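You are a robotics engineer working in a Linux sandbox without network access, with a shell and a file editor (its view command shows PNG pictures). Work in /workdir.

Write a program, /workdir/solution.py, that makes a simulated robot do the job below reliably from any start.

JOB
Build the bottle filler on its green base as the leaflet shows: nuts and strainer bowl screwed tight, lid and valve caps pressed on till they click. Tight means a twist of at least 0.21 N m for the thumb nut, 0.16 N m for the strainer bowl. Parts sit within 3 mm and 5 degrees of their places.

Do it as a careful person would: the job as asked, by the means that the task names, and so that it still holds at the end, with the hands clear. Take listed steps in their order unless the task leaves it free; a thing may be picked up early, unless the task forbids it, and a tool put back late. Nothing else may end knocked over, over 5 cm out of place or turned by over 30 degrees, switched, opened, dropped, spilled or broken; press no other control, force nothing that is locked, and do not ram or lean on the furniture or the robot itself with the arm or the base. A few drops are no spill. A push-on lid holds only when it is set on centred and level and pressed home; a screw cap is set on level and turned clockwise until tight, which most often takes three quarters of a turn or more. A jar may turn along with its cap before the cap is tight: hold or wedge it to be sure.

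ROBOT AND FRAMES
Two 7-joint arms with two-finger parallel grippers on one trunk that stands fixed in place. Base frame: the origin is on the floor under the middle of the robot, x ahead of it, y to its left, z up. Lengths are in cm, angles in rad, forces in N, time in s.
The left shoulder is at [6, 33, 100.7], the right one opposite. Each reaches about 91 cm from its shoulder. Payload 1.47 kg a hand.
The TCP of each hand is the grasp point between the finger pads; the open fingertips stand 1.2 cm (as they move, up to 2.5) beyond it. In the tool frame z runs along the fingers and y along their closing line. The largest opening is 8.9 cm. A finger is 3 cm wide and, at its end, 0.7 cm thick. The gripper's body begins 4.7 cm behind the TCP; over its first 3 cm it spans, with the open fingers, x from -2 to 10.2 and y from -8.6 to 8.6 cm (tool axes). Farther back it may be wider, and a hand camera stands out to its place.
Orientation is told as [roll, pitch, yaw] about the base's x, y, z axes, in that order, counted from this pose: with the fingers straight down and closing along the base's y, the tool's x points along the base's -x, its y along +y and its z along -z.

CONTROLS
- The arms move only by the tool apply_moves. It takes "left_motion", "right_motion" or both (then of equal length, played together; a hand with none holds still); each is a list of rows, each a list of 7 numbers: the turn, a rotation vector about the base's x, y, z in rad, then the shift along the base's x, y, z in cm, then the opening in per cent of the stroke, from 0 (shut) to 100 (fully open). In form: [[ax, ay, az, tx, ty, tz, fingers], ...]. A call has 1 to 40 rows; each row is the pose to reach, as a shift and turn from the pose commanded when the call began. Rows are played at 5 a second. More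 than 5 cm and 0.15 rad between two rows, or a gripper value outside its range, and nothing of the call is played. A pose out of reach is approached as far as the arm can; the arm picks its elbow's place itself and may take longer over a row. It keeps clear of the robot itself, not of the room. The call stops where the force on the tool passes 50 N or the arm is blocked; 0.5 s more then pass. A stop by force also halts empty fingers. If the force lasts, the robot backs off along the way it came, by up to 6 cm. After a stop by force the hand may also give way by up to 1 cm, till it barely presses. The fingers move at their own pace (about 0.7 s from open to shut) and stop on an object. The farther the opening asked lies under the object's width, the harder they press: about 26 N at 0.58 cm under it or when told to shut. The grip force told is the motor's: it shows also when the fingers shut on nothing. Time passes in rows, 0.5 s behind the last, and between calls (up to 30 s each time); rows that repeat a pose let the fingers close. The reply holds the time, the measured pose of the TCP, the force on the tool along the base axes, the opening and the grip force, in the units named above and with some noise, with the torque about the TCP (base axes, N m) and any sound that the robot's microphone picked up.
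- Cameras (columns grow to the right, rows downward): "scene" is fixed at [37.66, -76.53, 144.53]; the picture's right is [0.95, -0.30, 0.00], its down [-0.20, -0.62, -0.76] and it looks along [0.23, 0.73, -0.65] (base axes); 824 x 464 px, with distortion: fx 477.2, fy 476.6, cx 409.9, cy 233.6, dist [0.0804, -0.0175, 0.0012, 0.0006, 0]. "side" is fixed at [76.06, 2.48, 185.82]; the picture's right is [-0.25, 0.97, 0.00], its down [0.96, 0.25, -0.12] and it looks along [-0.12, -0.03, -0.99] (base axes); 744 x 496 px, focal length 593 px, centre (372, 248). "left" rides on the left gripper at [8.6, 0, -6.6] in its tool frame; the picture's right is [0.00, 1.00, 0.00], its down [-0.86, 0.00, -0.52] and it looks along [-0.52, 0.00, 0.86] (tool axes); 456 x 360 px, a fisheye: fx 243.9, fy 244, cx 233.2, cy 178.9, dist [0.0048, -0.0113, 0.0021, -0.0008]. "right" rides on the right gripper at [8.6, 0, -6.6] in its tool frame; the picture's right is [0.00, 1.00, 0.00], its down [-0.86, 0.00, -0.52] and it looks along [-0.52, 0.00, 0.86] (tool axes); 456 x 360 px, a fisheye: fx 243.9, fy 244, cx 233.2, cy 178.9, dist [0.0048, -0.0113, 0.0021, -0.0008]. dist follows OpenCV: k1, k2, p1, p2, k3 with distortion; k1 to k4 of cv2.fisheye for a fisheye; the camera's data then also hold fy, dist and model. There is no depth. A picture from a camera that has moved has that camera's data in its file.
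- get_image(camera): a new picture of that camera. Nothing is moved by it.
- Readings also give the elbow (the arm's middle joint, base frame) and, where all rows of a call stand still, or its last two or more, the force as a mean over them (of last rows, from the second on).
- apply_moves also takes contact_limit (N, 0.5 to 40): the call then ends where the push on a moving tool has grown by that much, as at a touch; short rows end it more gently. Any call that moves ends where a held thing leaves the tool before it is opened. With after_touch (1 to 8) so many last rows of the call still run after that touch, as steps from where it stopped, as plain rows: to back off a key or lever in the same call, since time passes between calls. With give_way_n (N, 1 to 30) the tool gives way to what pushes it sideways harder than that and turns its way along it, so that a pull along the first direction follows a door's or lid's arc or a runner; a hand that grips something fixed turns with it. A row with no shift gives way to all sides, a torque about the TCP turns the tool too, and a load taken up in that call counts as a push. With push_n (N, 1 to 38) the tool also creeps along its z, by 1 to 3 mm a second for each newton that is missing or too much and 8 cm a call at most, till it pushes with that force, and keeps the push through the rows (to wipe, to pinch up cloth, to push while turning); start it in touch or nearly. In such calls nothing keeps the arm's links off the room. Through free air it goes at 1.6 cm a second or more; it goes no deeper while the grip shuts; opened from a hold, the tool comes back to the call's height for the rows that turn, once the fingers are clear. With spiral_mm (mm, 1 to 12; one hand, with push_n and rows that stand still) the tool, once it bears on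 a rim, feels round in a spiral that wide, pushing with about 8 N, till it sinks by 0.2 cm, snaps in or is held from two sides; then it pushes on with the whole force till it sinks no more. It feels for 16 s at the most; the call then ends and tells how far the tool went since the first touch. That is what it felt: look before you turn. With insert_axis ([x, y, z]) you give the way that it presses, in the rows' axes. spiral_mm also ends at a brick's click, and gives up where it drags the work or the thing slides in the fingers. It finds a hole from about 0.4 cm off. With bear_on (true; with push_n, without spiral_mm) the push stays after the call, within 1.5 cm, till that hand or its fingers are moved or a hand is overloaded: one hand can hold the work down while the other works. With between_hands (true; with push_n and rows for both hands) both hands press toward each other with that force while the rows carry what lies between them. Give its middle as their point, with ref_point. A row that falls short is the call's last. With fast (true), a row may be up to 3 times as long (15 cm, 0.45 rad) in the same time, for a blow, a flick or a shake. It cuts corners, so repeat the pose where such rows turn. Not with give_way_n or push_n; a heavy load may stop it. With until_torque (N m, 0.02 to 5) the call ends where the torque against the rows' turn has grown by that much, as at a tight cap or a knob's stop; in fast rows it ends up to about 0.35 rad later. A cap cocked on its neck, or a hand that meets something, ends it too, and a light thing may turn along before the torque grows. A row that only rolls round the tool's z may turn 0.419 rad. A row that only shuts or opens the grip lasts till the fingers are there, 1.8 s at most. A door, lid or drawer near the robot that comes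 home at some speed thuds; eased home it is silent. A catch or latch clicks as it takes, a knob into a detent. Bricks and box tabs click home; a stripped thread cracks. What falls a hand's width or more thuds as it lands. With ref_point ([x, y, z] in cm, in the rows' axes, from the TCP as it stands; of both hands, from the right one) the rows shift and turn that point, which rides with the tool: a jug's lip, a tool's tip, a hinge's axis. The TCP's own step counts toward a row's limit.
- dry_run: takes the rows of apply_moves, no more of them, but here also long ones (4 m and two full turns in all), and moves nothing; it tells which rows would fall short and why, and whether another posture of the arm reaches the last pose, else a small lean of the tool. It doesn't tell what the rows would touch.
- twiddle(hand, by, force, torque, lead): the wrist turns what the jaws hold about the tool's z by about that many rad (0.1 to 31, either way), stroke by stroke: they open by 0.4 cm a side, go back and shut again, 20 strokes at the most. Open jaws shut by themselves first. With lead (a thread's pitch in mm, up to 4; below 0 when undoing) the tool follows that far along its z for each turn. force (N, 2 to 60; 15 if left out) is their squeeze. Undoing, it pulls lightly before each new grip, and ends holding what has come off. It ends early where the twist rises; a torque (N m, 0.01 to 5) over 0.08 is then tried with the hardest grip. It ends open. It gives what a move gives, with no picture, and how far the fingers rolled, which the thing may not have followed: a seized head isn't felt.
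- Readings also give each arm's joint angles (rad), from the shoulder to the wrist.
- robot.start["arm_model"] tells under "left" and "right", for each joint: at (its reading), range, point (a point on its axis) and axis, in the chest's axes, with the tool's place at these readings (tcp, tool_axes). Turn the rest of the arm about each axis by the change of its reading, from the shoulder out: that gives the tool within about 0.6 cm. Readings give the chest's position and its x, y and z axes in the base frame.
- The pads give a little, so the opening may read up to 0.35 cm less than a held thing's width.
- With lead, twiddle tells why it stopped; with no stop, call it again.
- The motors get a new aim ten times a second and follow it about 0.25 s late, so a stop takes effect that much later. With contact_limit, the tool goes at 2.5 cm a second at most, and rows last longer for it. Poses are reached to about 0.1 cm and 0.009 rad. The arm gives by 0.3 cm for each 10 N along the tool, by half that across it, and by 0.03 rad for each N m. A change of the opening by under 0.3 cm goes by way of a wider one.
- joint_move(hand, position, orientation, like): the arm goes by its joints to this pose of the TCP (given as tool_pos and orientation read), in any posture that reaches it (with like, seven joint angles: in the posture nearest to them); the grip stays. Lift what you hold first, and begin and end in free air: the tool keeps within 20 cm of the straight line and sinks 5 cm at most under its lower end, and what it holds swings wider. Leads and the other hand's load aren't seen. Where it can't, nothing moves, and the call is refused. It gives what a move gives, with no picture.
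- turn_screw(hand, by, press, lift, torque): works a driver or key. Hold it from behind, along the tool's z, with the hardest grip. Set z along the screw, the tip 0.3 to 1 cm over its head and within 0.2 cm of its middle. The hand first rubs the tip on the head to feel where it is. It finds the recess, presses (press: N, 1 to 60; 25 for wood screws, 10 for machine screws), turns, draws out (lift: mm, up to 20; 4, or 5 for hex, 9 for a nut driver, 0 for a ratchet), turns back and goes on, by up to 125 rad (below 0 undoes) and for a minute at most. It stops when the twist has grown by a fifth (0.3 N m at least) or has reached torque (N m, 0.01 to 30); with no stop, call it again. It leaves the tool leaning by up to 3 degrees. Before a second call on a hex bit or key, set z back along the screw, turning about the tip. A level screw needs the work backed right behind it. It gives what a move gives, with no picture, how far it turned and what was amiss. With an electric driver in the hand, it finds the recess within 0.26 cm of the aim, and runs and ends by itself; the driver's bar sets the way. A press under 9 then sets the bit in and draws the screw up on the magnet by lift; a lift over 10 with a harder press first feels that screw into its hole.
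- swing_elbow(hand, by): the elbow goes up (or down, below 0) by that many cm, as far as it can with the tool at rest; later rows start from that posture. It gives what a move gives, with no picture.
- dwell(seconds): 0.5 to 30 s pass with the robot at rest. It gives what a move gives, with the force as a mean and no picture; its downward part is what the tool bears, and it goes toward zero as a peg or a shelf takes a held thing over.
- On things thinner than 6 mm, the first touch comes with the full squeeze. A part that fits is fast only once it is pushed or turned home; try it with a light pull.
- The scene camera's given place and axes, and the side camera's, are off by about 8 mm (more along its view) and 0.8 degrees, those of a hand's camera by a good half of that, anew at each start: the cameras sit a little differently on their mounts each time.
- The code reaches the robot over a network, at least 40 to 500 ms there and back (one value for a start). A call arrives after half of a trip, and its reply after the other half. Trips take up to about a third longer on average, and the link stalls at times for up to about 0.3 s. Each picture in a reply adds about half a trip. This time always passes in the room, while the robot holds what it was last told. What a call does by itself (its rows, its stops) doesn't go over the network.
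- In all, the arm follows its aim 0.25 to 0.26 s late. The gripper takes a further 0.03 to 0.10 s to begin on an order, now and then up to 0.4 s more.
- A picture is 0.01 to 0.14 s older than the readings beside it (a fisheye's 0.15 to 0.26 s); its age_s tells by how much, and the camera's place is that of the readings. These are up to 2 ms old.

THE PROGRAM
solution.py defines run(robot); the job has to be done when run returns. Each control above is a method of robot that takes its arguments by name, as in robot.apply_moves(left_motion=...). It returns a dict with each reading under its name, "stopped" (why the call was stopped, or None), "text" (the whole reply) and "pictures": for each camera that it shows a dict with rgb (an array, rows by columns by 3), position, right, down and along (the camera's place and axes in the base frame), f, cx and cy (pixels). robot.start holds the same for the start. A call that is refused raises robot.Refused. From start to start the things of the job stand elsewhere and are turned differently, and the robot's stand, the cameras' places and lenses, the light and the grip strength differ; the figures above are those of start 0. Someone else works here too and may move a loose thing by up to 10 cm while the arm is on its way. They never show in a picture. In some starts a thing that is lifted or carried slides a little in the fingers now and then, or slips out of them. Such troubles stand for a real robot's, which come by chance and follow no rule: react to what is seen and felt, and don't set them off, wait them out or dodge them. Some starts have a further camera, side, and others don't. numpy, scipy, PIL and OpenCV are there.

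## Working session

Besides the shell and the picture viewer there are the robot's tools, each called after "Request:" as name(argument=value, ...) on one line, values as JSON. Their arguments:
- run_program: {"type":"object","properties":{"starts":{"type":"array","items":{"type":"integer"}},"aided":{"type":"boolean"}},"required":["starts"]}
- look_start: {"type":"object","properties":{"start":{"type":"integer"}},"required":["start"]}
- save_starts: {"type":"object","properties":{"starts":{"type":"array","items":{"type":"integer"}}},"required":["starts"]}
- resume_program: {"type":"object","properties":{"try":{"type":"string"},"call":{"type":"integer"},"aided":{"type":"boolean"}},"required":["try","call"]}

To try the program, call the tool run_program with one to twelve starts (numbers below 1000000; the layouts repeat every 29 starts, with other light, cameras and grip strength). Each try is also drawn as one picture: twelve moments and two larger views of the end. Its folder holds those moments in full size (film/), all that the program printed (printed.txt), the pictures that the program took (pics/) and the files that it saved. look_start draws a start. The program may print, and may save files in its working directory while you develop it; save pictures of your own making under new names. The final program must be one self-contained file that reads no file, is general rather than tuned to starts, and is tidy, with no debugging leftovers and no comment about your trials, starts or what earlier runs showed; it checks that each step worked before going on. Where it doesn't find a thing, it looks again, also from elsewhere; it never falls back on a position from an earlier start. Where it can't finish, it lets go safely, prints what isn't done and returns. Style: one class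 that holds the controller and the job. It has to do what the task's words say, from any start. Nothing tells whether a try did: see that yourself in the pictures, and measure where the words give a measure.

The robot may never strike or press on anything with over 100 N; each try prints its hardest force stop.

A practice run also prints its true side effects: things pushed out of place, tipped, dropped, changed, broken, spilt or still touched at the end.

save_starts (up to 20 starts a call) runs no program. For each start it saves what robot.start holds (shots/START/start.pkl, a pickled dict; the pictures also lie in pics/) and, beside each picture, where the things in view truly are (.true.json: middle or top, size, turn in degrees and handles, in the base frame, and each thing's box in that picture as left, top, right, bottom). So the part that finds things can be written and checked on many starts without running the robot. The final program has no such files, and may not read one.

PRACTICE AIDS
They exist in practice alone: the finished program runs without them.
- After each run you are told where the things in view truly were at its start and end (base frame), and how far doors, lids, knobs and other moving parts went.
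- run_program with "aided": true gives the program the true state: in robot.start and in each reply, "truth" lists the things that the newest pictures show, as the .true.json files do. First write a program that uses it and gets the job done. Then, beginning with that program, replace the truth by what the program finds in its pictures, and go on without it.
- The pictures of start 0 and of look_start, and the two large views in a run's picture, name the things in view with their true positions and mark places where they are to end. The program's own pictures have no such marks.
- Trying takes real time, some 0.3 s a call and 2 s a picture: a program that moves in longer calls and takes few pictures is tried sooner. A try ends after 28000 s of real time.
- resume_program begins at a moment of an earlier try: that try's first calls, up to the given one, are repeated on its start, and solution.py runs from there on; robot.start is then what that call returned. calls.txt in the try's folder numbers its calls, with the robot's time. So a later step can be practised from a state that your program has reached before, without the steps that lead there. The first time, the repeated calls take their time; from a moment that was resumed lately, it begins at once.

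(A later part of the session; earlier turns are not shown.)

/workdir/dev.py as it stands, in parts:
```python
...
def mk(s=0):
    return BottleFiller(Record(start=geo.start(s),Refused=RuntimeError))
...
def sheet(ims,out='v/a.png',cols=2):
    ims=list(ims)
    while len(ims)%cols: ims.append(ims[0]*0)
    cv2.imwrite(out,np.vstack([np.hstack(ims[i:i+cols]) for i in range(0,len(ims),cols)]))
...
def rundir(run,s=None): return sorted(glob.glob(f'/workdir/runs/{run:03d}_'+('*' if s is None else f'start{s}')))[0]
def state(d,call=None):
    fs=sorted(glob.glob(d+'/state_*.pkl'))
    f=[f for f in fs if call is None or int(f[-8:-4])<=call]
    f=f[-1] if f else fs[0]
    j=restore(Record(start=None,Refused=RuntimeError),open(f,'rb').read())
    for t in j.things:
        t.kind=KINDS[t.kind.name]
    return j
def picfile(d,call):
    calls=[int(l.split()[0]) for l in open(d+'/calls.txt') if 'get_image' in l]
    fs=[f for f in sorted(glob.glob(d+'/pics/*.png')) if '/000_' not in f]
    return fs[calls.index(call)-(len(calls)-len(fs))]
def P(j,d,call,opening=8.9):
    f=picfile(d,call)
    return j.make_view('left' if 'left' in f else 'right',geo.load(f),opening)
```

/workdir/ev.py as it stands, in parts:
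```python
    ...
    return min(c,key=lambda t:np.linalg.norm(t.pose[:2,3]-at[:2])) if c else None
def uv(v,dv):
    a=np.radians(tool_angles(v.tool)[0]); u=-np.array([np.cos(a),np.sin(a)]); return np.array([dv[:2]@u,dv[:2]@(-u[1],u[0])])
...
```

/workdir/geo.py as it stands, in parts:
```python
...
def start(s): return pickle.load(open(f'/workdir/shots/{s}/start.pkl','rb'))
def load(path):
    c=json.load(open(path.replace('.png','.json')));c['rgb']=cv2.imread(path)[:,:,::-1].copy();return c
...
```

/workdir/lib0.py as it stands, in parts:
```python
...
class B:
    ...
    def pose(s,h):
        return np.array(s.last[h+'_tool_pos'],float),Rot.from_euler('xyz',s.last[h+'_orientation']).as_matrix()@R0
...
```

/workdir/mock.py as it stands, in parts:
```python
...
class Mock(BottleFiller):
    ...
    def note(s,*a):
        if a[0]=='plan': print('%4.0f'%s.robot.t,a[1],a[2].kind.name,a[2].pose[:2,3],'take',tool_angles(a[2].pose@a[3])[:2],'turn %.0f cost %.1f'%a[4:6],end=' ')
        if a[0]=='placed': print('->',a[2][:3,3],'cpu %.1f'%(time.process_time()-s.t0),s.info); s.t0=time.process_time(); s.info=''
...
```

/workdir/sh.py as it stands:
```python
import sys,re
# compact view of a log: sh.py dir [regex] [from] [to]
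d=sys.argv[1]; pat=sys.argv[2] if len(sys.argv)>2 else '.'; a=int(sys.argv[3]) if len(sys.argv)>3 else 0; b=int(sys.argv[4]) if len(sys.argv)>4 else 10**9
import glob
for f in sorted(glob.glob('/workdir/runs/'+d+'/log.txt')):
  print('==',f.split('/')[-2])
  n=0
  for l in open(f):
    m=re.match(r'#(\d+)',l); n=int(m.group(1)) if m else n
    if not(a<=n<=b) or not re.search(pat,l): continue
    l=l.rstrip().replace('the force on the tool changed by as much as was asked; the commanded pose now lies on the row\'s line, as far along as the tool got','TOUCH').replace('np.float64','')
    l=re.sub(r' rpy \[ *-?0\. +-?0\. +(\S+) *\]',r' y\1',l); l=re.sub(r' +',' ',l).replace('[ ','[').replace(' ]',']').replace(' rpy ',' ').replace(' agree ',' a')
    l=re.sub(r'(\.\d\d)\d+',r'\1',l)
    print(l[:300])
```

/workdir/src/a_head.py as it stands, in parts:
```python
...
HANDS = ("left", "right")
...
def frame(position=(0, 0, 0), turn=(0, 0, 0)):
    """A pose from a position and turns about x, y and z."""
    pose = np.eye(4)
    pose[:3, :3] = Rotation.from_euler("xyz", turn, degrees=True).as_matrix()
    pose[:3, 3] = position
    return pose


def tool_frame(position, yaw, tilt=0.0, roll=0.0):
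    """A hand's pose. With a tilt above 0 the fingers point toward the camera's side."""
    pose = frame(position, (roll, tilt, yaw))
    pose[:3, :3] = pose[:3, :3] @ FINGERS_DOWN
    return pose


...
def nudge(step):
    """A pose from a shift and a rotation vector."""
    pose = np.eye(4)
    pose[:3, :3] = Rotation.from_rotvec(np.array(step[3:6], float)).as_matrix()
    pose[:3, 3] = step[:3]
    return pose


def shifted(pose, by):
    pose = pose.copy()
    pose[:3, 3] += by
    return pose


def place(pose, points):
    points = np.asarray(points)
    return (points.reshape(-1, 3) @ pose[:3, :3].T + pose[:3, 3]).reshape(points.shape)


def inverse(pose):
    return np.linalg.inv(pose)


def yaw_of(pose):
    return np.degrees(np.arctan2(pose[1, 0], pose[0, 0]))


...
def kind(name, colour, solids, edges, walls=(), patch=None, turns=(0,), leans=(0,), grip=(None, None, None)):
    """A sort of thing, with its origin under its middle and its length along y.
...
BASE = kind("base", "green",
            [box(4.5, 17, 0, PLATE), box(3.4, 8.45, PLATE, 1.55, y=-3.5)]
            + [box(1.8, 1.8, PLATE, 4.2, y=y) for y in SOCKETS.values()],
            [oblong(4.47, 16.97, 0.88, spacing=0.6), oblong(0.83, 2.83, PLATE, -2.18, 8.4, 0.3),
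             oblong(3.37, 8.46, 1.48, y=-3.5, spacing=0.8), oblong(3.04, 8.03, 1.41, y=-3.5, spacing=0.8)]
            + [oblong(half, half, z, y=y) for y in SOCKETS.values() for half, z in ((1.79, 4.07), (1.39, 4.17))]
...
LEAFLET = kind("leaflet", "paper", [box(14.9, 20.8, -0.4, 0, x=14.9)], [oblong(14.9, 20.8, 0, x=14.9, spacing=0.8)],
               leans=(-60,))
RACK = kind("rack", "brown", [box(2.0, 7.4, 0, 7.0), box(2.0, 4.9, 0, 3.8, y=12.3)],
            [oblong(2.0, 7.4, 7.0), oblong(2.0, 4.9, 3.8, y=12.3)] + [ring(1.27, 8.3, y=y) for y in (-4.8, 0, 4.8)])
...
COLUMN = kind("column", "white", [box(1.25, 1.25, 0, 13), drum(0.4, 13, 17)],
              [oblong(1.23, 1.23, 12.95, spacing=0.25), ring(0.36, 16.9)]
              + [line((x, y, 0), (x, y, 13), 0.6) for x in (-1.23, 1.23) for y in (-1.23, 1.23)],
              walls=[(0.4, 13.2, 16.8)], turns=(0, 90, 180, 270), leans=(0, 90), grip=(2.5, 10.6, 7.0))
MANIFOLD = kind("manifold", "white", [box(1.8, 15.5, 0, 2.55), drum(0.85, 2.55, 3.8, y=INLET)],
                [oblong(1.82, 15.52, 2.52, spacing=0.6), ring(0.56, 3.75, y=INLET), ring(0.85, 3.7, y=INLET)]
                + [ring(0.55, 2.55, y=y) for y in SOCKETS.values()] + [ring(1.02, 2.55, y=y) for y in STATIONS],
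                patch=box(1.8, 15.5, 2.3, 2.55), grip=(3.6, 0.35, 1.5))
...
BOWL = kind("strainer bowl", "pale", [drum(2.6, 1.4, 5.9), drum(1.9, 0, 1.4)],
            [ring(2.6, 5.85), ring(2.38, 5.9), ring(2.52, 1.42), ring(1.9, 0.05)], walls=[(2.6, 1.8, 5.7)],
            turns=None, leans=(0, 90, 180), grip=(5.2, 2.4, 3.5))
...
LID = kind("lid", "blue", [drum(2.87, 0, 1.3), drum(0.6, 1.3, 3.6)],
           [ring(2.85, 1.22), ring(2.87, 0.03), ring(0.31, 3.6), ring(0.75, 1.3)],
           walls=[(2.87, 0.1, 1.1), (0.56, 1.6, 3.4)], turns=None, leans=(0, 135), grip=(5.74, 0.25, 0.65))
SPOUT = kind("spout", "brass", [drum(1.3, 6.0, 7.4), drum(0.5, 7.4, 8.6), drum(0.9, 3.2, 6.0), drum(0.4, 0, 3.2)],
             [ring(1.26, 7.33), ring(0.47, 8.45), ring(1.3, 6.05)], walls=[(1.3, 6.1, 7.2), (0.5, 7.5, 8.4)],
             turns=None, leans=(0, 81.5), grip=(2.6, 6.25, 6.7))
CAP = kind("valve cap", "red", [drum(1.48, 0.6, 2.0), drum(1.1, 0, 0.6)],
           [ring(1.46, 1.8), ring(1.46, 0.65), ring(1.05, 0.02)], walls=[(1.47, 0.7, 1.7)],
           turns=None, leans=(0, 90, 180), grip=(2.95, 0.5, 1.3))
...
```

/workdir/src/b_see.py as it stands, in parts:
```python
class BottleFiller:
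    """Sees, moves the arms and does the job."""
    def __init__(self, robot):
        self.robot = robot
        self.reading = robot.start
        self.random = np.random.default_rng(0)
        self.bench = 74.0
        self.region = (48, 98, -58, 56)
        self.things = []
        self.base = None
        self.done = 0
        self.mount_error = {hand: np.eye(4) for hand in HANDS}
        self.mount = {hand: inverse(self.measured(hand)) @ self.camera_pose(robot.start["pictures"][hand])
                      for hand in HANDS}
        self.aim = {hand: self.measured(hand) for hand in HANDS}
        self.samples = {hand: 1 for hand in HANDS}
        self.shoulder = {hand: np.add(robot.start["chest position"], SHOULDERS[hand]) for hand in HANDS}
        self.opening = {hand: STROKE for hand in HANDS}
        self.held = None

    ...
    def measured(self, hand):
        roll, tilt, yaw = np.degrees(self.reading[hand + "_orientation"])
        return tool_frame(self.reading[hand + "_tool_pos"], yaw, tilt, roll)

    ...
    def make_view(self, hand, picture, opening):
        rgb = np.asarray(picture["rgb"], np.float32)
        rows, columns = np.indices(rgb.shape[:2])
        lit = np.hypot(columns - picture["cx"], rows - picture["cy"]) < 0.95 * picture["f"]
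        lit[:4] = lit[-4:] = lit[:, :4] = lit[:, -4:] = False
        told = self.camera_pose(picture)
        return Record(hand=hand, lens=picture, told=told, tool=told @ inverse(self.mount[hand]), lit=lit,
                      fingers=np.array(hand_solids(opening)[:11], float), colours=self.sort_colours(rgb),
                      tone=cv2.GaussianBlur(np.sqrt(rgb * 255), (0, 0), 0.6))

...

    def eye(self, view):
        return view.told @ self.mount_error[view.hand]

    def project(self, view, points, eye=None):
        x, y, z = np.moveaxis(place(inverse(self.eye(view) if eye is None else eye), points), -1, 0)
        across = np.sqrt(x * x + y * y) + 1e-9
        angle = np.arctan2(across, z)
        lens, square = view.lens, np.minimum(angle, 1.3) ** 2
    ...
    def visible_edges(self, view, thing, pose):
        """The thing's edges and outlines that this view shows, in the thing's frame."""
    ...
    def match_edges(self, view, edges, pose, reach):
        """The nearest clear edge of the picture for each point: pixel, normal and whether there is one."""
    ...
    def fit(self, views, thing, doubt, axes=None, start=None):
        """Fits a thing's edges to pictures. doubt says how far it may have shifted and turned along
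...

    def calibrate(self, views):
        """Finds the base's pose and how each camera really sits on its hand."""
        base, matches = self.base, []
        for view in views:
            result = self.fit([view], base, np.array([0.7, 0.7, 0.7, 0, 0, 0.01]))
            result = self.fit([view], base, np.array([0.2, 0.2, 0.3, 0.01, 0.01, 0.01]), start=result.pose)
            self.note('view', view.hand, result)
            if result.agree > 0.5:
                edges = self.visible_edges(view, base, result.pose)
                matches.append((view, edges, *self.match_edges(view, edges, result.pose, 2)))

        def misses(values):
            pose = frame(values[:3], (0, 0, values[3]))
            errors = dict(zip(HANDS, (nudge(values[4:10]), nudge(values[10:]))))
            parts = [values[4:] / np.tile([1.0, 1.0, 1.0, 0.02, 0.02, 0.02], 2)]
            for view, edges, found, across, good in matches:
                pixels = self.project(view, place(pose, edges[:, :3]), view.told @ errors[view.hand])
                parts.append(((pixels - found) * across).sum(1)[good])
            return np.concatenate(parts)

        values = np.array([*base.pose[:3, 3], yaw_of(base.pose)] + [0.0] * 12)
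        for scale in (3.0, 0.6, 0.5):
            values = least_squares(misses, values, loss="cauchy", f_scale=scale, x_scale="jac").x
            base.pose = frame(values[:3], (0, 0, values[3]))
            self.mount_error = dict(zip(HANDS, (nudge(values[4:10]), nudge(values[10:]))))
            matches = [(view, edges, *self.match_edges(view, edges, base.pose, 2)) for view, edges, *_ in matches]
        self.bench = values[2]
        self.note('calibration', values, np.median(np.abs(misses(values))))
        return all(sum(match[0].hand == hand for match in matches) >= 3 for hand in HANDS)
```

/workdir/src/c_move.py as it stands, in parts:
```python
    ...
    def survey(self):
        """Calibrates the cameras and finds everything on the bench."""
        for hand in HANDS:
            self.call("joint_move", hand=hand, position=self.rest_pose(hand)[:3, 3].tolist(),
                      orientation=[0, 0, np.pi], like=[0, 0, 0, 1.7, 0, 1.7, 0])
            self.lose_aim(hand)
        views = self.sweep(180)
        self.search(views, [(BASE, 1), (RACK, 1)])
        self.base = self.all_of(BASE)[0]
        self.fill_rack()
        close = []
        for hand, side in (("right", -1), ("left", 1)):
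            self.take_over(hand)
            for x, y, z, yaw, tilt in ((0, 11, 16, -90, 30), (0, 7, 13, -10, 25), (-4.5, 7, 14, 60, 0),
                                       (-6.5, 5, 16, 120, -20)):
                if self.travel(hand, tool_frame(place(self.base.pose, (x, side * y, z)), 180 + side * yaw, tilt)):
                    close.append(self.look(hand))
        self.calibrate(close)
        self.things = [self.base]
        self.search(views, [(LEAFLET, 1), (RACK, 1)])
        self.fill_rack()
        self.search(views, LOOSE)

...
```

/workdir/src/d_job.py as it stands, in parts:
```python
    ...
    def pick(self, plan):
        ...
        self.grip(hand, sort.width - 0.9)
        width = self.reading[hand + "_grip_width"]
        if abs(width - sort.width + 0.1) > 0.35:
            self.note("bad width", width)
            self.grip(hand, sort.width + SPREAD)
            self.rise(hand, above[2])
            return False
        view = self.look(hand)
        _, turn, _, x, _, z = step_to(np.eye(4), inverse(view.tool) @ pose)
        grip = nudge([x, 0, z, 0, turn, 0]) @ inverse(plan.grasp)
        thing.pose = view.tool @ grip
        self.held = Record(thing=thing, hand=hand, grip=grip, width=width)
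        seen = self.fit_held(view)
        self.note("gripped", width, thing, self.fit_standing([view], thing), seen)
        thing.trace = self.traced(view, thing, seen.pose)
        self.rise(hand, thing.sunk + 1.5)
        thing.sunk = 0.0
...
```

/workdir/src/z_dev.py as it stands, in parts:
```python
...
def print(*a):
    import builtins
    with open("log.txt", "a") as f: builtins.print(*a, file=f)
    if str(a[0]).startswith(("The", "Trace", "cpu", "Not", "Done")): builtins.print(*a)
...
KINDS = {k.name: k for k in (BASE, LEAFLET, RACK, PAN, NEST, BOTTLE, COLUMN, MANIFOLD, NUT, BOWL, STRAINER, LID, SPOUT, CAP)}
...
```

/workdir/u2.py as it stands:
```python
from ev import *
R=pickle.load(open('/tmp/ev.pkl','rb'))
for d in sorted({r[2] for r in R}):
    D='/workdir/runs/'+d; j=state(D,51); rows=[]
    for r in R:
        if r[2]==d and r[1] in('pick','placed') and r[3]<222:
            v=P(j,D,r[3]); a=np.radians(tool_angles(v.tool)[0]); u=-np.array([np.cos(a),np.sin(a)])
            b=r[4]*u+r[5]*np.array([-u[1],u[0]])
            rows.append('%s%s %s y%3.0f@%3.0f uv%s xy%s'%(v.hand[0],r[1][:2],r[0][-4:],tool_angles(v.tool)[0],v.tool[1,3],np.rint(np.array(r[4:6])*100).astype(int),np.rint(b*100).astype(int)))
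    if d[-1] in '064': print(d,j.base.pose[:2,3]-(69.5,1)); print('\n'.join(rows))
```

```bash
cd /workdir; python3 - <<'E'
p='src/b_see.py'; s=open(p).read()
s=s.replace('''        self.mount_error = {hand: np.eye(4) for hand in HANDS}
''','''        self.mount_error = {hand: np.eye(4) for hand in HANDS}
        self.arm_error = {hand: np.zeros(3) for hand in HANDS}
''')
s=s.replace('''        return tool_frame(self.reading[hand + "_tool_pos"], yaw, tilt, roll)''','''        return tool_frame(self.reading[hand + "_tool_pos"] + self.arm_error[hand], yaw, tilt, roll)''')
s=s.replace('''        return Record(hand=hand, lens=picture, told=told, tool=told @ inverse(self.mount[hand]), lit=lit,
''','''        return Record(hand=hand, lens=picture, told=told, lit=lit,
''')
s=s.replace('''    def eye(self, view):
        return view.told @ self.mount_error[view.hand]
''','''    def eye(self, view):
        return shifted(view.told, self.arm_error[view.hand]) @ self.mount_error[view.hand]

    def tool(self, view):
        """Where the hand was when its camera took the picture."""
        return shifted(view.told, self.arm_error[view.hand]) @ inverse(self.mount[view.hand])
''')
s=s.replace('view.tool','self.tool(view)')
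a=s.index('    def calibrate(self')
s=s[:a]+'''    def calibrate(self, views):
        """Finds the base's pose, how each camera really sits on its hand, and how far the arms disagree."""
        base, matches = self.base, []
        for view in views:
            result = self.fit([view], base, np.array([0.7, 0.7, 0.7, 0, 0, 0.01]))
            result = self.fit([view], base, np.array([0.2, 0.2, 0.3, 0.01, 0.01, 0.01]), start=result.pose)
            self.note('view', view.hand, result)
            if result.agree > 0.5 and result.count > 60:
                edges = self.visible_edges(view, base, result.pose)
                matches.append((view, edges, *self.match_edges(view, edges, result.pose, 2)))

        def misses(values):
            base.pose = frame(values[:3], (0, 0, values[3]))
            self.mount_error = dict(zip(HANDS, (nudge(values[4:10]), nudge(values[10:16]))))
            self.arm_error = dict(zip(HANDS, (values[16:], -values[16:])))
            parts = [values[4:] / ([1.0, 1.0, 1.0, 0.02, 0.02, 0.02] * 2 + [0.3] * 3)]
            for view, edges, found, across, good in matches:
                parts.append(((self.project(view, place(base.pose, edges[:, :3])) - found) * across).sum(1)[good])
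            return np.concatenate(parts)

        values = np.array([*base.pose[:3, 3], yaw_of(base.pose)] + [0.0] * 15)
        sizes = [1.0] * 4 + [1.0, 1.0, 1.0, 0.02, 0.02, 0.02] * 2 + [1.0] * 3
        for scale in (3.0, 0.6, 0.5, 0.5):
            values = least_squares(misses, values, loss="cauchy", f_scale=scale, x_scale=sizes).x
            misses(values)
            matches = [(view, edges, *self.match_edges(view, edges, base.pose, 2)) for view, edges, *_ in matches]
        self.bench = values[2]
        self.note('calibration', values, np.median(np.abs(misses(values))))
        return all(sum(match[0].hand == hand for match in matches) >= 3 for hand in HANDS)
'''
open(p,'w').write(s)
for p in ('src/d_job.py','ev.py','u2.py'):
    s=open(p).read()
    s=s.replace('view.tool','self.tool(view)').replace('v.tool','j.tool(v)').replace('def uv(v,dv)','def uv(j,v,dv)').replace('*uv(v,','*uv(j,v,')
    open(p,'w').write(s)
p='src/c_move.py'; s=open(p).read()
s=s.replace('''        self.calibrate(close)
''','''        self.calibrate(views + close)
        for hand in HANDS:
            self.aim[hand] = shifted(self.aim[hand], self.arm_error[hand])
''')
open(p,'w').write(s)
p='dev.py'; s=open(p).read()
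s=s.replace("    for t in j.things:\n        t.kind=KINDS[t.kind.name]\n","    for t in j.things:\n        t.kind=KINDS[t.kind.name]\n    if not hasattr(j,'arm_error'): j.arm_error={h:np.zeros(3) for h in HANDS}\n    import os\n    c='/tmp/cal_%s.pkl'%d.rstrip('/').split('/')[-1]\n    if os.path.exists(c): j.mount_error,j.arm_error,j.base.pose,j.bench=pickle.load(open(c,'rb'))\n")
open(p,'w').write(s)
E
cat > u1.py <<'E'
"""re-calibration of runs"""
from ev import *
def calls(d): return [int(l.split()[0]) for l in open(d+'/calls.txt') if 'get_image' in l]
def one(d):
    c='/tmp/cal_%s.pkl'%d.split('/')[-1]
    if os.path.exists(c): os.remove(c)
    j=state(d,51); vs=[P(j,d,c) for c in calls(d) if c<=51]
    j.mount_error={h:np.eye(4) for h in HANDS}; j.arm_error={h:np.zeros(3) for h in HANDS}
    j.things=[t for t in j.things if t.kind in (BASE,RACK,COLUMN,SPOUT)]
    t=time.time(); j.calibrate(vs); print(d[-7:],time.time()-t)
    pickle.dump((j.mount_error,j.arm_error,j.base.pose,j.bench),open(c,'wb'))
if __name__=='__main__':
    with Pool(2) as p: p.map(one,[d for a in sys.argv[1:] for d in sorted(glob.glob('/workdir/runs/'+a)) if os.path.exists(d+'/state_0051.pkl')])
E
export OMP_NUM_THREADS=1 OPENBLAS_NUM_THREADS=1; python3 u1.py '013*' | sed 's/  */ /g'; python3 ev.py '013*'
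```

```text
#0 0s calibration [69.53 0.99 74.02 -0.03 -0.07 -0.45 -0.04 -0.01 -0. -0. 0.1 0.01 -0.39 0. 0. -0. -0.02 -0. 0.03] 0.29
_start2 3.743095874786377
#0 0s calibration [69.47 0.98 73.98 -0.05 0.42 0.16 1.19 0. 0.01 0.01 0.21 -0.26 0.57 0. -0.01 0. -0.02 0.04 0.04] 0.28
_start3 3.7141613960266113
#0 0s calibration [69.5 1.09 73.98 -0.01 0.01 0.05 1.04 -0. 0.01 -0.01 0.15 -0.58 -0.05 0. 0. -0. -0. -0.04 0.06] 0.29
_start5 3.921748399734497
#0 0s calibration [69.48 0.97 73.98 -0.01 0.12 -0.2 -0.75 -0. -0. -0.01 0.52 0.08 -0.04 0. 0.01 -0.01 0.01 0.03 -0.01] 0.29
_start8 3.3910727500915527
base         support of column        n  7 mean [0.05 0.05] sd [0.04 0.07] max [0.1  0.12] agree min 0.77
base         support of drip pan      n  7 mean [ 0.   -0.02] sd [0.06 0.05] max [0.09 0.1 ] agree min 0.85
bottle       gripped                  n 21 mean [0.01 0.  ] sd [0.04 0.05] max [0.09 0.14] agree min 0.65
bottle       pick                     n 21 mean [ 0.01 -0.  ] sd [0.05 0.06] max [0.1  0.12] agree min 0.78
bottle       placed                   n 18 mean [0.01 0.01] sd [0.06 0.07] max [0.14 0.13] agree min 0.72
bottle nest  gripped                  n  7 mean [ 0.04 -0.01] sd [0.05 0.05] max [0.1 0.1] agree min 0.82
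bottle nest  pick                     n  7 mean [ 0.04 -0.  ] sd [0.05 0.02] max [0.11 0.04] agree min 0.83
bottle nest  placed                   n  6 mean [ 0.03 -0.01] sd [0.06 0.06] max [0.15 0.09] agree min 0.83
bottle nest  support of bottle        n 21 mean [0.04 0.02] sd [0.11 0.11] max [0.28 0.24] agree min 0.61
column       gripped                  n  7 mean [-0.01 -0.06] sd [0.09 0.07] max [0.15 0.15] agree min 0.55
column       pick                     n 52 mean [-0.02 -0.01] sd [0.05 0.05] max [0.12 0.09] agree min 0.73
column       placed                   n  7 mean [-0.01  0.01] sd [0.05 0.07] max [0.09 0.11] agree min 0.69
drip pan     gripped                  n  7 mean [-0.05 -0.01] sd [0.07 0.04] max [0.19 0.07] agree min 0.70
drip pan     pick                     n  7 mean [-0.   -0.03] sd [0.06 0.04] max [0.11 0.09] agree min 0.80
drip pan     placed                   n  6 mean [-0.02 -0.  ] sd [0.07 0.06] max [0.12 0.1 ] agree min 0.91
drip pan     support of bottle nest   n  7 mean [-0.03 -0.  ] sd [0.05 0.  ] max [0.12 0.01] agree min 0.00
thumb nut    gripped                  n 12 mean [ 0.05 -0.02] sd [0.05 0.06] max [0.18 0.14] agree min 0.62
thumb nut    pick                     n 16 mean [ 0.04 -0.01] sd [0.04 0.08] max [0.11 0.13] agree min 0.73
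thumb nut    placed                   n 14 mean [ 0.04 -0.02] sd [0.05 0.08] max [0.13 0.14] agree min 0.72
```

```bash
cd /workdir; python3 sh.py 013_start6 'plan|pick|gripped|held|down|felt|>|placed' 175 200; python3 sh.py 013_start4 'plan|pick|there|gripped|bad|>|missed' 150 175; cat > /tmp/q.py <<'E'
from ev import *
for s in (0,2,3,4,5,6,8):
    d=rundir(13,s); j=state(d,51); print(s,[(t.kind.name[:8],t.pose[:2,3].round(1).tolist(),round(yaw_of(t.pose))) for t in j.things if t.kind in (MANIFOLD,BOWL,LID,CAP,LEAFLET)])
d=rundir(13,7); j=mk(0); fs=[f for f in sorted(glob.glob(d+'/pics/*right.png')) if '/000' not in f]
j=BottleFiller(Record(start=geo.start(7),Refused=RuntimeError)) if os.path.exists('shots/7') else j
ims=[]
for f in fs[:2]:
    v=j.make_view('right',geo.load(f),8.9); ims+=[cv2.imread(f),np.repeat(v.colours['brown'][...,None],3,2).astype(np.uint8)*255]
sheet(ims,cols=2)
E
cp /tmp/q.py q.py; python3 q.py
```

```text
== 013_start6
#177 287s pick left thumb nut [78.62 2.26 74.] y0. {T[-0.12 0.04 -0.05] y6 t0} [78.16 2.41 80.18] ytr [149.9 20.1 -0.]
#182 293s gripped 3.07 thumb nut [78.74 2.46 74.01] [0.3 -0.2 0.2] {T[-0.14 0.04 0.04] y7 t0} [[78.76 2.47 74.01] [0.3 -0.2 0.2] a0.76 n 67] [[78.77 2.45 74.06] [0.4 0.1 0.2] a0.77 n 65]
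#186 301s held thumb nut [56.91 -12.01 75.72] [-0.2 -1.1 0.1] {T[-0.1 0. 0.03] y7 t1} 3.07 [-0. -0.07 0. -0.01 0. 0.01] [[57.04 -12.02 75.73] [0. -1.2 0.2] a0.82 n 60]
#188 > stopped in row 3 (left hand): TOUCH
#188 303s down thumb nut [56.91 -11.98 75.67] [-0. -1.2 0.3] {T[-0.09 -0.03 0.08] y7 t1} [-0.03 -1.23 0.34 0.41 0.02 1.66] [-0.8, 0.6, 0.6]
#189 303s held thumb nut [56.91 -11.98 75.67] [-0. -1.2 0.3] {T[-0.09 -0.03 -0.02] y7 t1} 3.07 [0. -0.2 -0. -0.05 -0. 0.03] [[57.02 -11.98 75.67] [0.3 -1.2 0.3] a0.85 n 60]
#190 > the left tool went since the first touch: [-0.25, -0.21, -0.73] | stopped in row 2 (left hand): it sank and bears again, or is held from two sides; the commanded pose is now the measured one
#190 311s felt thumb nut [56.82 -12.26 74.92] [0.1 -1.5 1.2] {T[0.01 0.26 0.73] y7 t1} [0.12 -1.51 1.24 0.32 -0.26 0.91] [0.7, 0.2, -0.4]
#191 311s held thumb nut [56.82 -12.26 74.92] [0.1 -1.5 1.2] {T[-0.09 -0.04 0.03] y8 t2} 3.07 [0. 0.17 -0. -0.02 0. 0.01] [[56.91 -12.25 74.92] [0.2 -1.8 1.3] a0.90 n 60]
#193 312s held thumb nut [56.8 -12.25 74.8] [0.1 -1.5 1.2] {T[-0.07 0.05 0.05] y8 t2} 3.07 [0. -0.12 0. -0.01 0. 0.] [[56.91 -12.26 74.81] [0.3 -1.6 1.2] a0.87 n 60]
#195 > stopped in row 8 (left hand): TOUCH
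#195 316s down thumb nut [56.52 -12.07 73.96] [-0.3 -0.1 0.] {T[0.19 -0.13 0.89] y8 t2} [-0.33 -0.14 0.03 0.02 -0.07 -0.04] [-0.6, 0.2, 0.3]
#196 316s held thumb nut [56.52 -12.07 73.96] [-0.3 -0.1 0.] {T[-0.11 0.07 0.09] y7 t0} 3.07 [-0. -0.08 0. 0.01 0. -0.01] [[56.62 -12.07 74.04] [-0.1 -0.2 -0.] a0.90 n 60]
#200 319s placed thumb nut [56.52 -12.07 74.] y0. {T[-0.12 0.07 -0.05] y7 t0} [56.5 -12. 74.] y0. [[56.63 -12.03 74.] y0. a0.82 n 82] [[56.67 -12.05 74.11] [0.7 0.1 0.] a0.83 n 82]
#200 319s plan right column [73.1 -27.61 74.6] y-0.8 {T[-0.1 -0.09 -0.] y0 t0} [-0. -0.77 13.5] ytr [270. 35. 0.] -90.00 8.78
== 013_start4
#152 277s is there thumb nut [79.63 15.11 73.97] y0. {T[0.07 -0.11 -0.02] y1 t0} [[79.75 15.07 73.97] y0. a0.86 n 86] [(1.0)]
#152 277s pick left thumb nut [79.75 15.07 73.97] y0. {T[-0.05 -0.07 -0.02] y1 t0} [79.33 15.11 79.96] ytr [180. 15. -0.1]
#156 284s bad width 2.15
#158 287s plan left thumb nut [79.75 15.07 73.97] y0. {T[-0.05 -0.07 -0.02] y1 t0} [-0.25 0. 3.07] ytr [180. 15. 0.] 0.00 8.82
#161 291s missed thumb nut [79.75 15.07 73.97] y0. {T[4.05 -1.37 -0.02] y0 t0} 0.00
#161 291s pick left thumb nut [79.75 15.07 73.97] y0. {T[4.05 -1.37 -0.02] y0 t0} [79.48 15.07 80.02] ytr [180. 15. -0.]
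#170 304s is there thumb nut [79.75 15.07 73.97] y0. {T[4.05 -1.37 -0.02] y0 t0} [[80.84 14.53 73.97] y0. a0.34 n 282] [(0.0), (0.0), (0.0)]
#170 304s plan left thumb nut [83.72 13.87 73.97] y0. {T[0.08 -0.17 -0.02] y0 t0} [-0.43 0.08 3.17] ytr [170. 25. 0.] 0.00 10.71
#173 311s is there thumb nut [83.72 13.87 73.97] y0. {T[0.08 -0.17 -0.02] y0 t0} [[83.78 13.78 73.97] y0. a0.83 n 82] [(0.90)]
#173 311s pick left thumb nut [83.78 13.78 73.97] y0. {T[0.02 -0.08 -0.02] y0 t0} [83.27 13.92 80.08] ytr [170. 25. 0.]
0 [('leaflet', [85.2, 26.5], 7), ('manifold', [56.3, 1.1], 3), ('strainer', [54.7, -20.2], 0), ('lid', [57.6, -40.9], 0), ('valve ca', [62.7, -26.0], 0), ('valve ca', [64.7, -40.7], 0), ('valve ca', [64.4, -33.4], 0)]
2 [('leaflet', [87.1, 32.3], -2), ('manifold', [55.4, 4.0], -4), ('strainer', [56.6, -19.1], 0), ('lid', [55.6, -41.0], 0), ('valve ca', [63.9, -20.4], 0), ('valve ca', [64.5, -41.1], 0), ('valve ca', [67.1, -28.8], 0)]
3 [('leaflet', [82.4, 34.9], 0), ('manifold', [55.9, -1.1], 5), ('strainer', [54.3, -24.6], 0), ('lid', [57.4, -44.1], 0), ('valve ca', [66.1, -23.1], 0), ('valve ca', [78.6, -17.7], 0), ('valve ca', [66.9, -33.6], 0)]
4 [('leaflet', [87.6, 27.1], 0), ('manifold', [57.6, -2.7], 5), ('strainer', [57.5, -23.5], 0), ('lid', [61.9, -46.0], 0), ('valve ca', [65.5, -25.2], 0), ('valve ca', [59.9, -39.3], 0), ('valve ca', [65.8, -32.1], 0)]
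5 [('leaflet', [77.9, 35.6], 0), ('manifold', [56.0, 2.7], 9), ('strainer', [58.4, -20.6], 0), ('lid', [56.0, -43.6], 0), ('valve ca', [66.7, -23.6], 0), ('valve ca', [67.0, -39.4], 0), ('valve ca', [64.7, -31.2], 0)]
6 [('leaflet', [85.8, 27.0], 6), ('manifold', [58.5, 10.2], 4), ('strainer', [58.2, -24.0], 0), ('lid', [63.3, -46.5], 0), ('valve ca', [66.1, -23.7], 0), ('valve ca', [63.9, -37.8], 0), ('valve ca', [66.5, -32.9], 0)]
8 [('leaflet', [83.1, 34.8], 6), ('manifold', [58.5, 2.2], 1), ('strainer', [55.7, -19.1], 0), ('lid', [56.4, -41.8], 0), ('valve ca', [64.0, -19.9], 0), ('valve ca', [63.1, -42.2], 0), ('valve ca', [65.3, -28.7], 0)]
```

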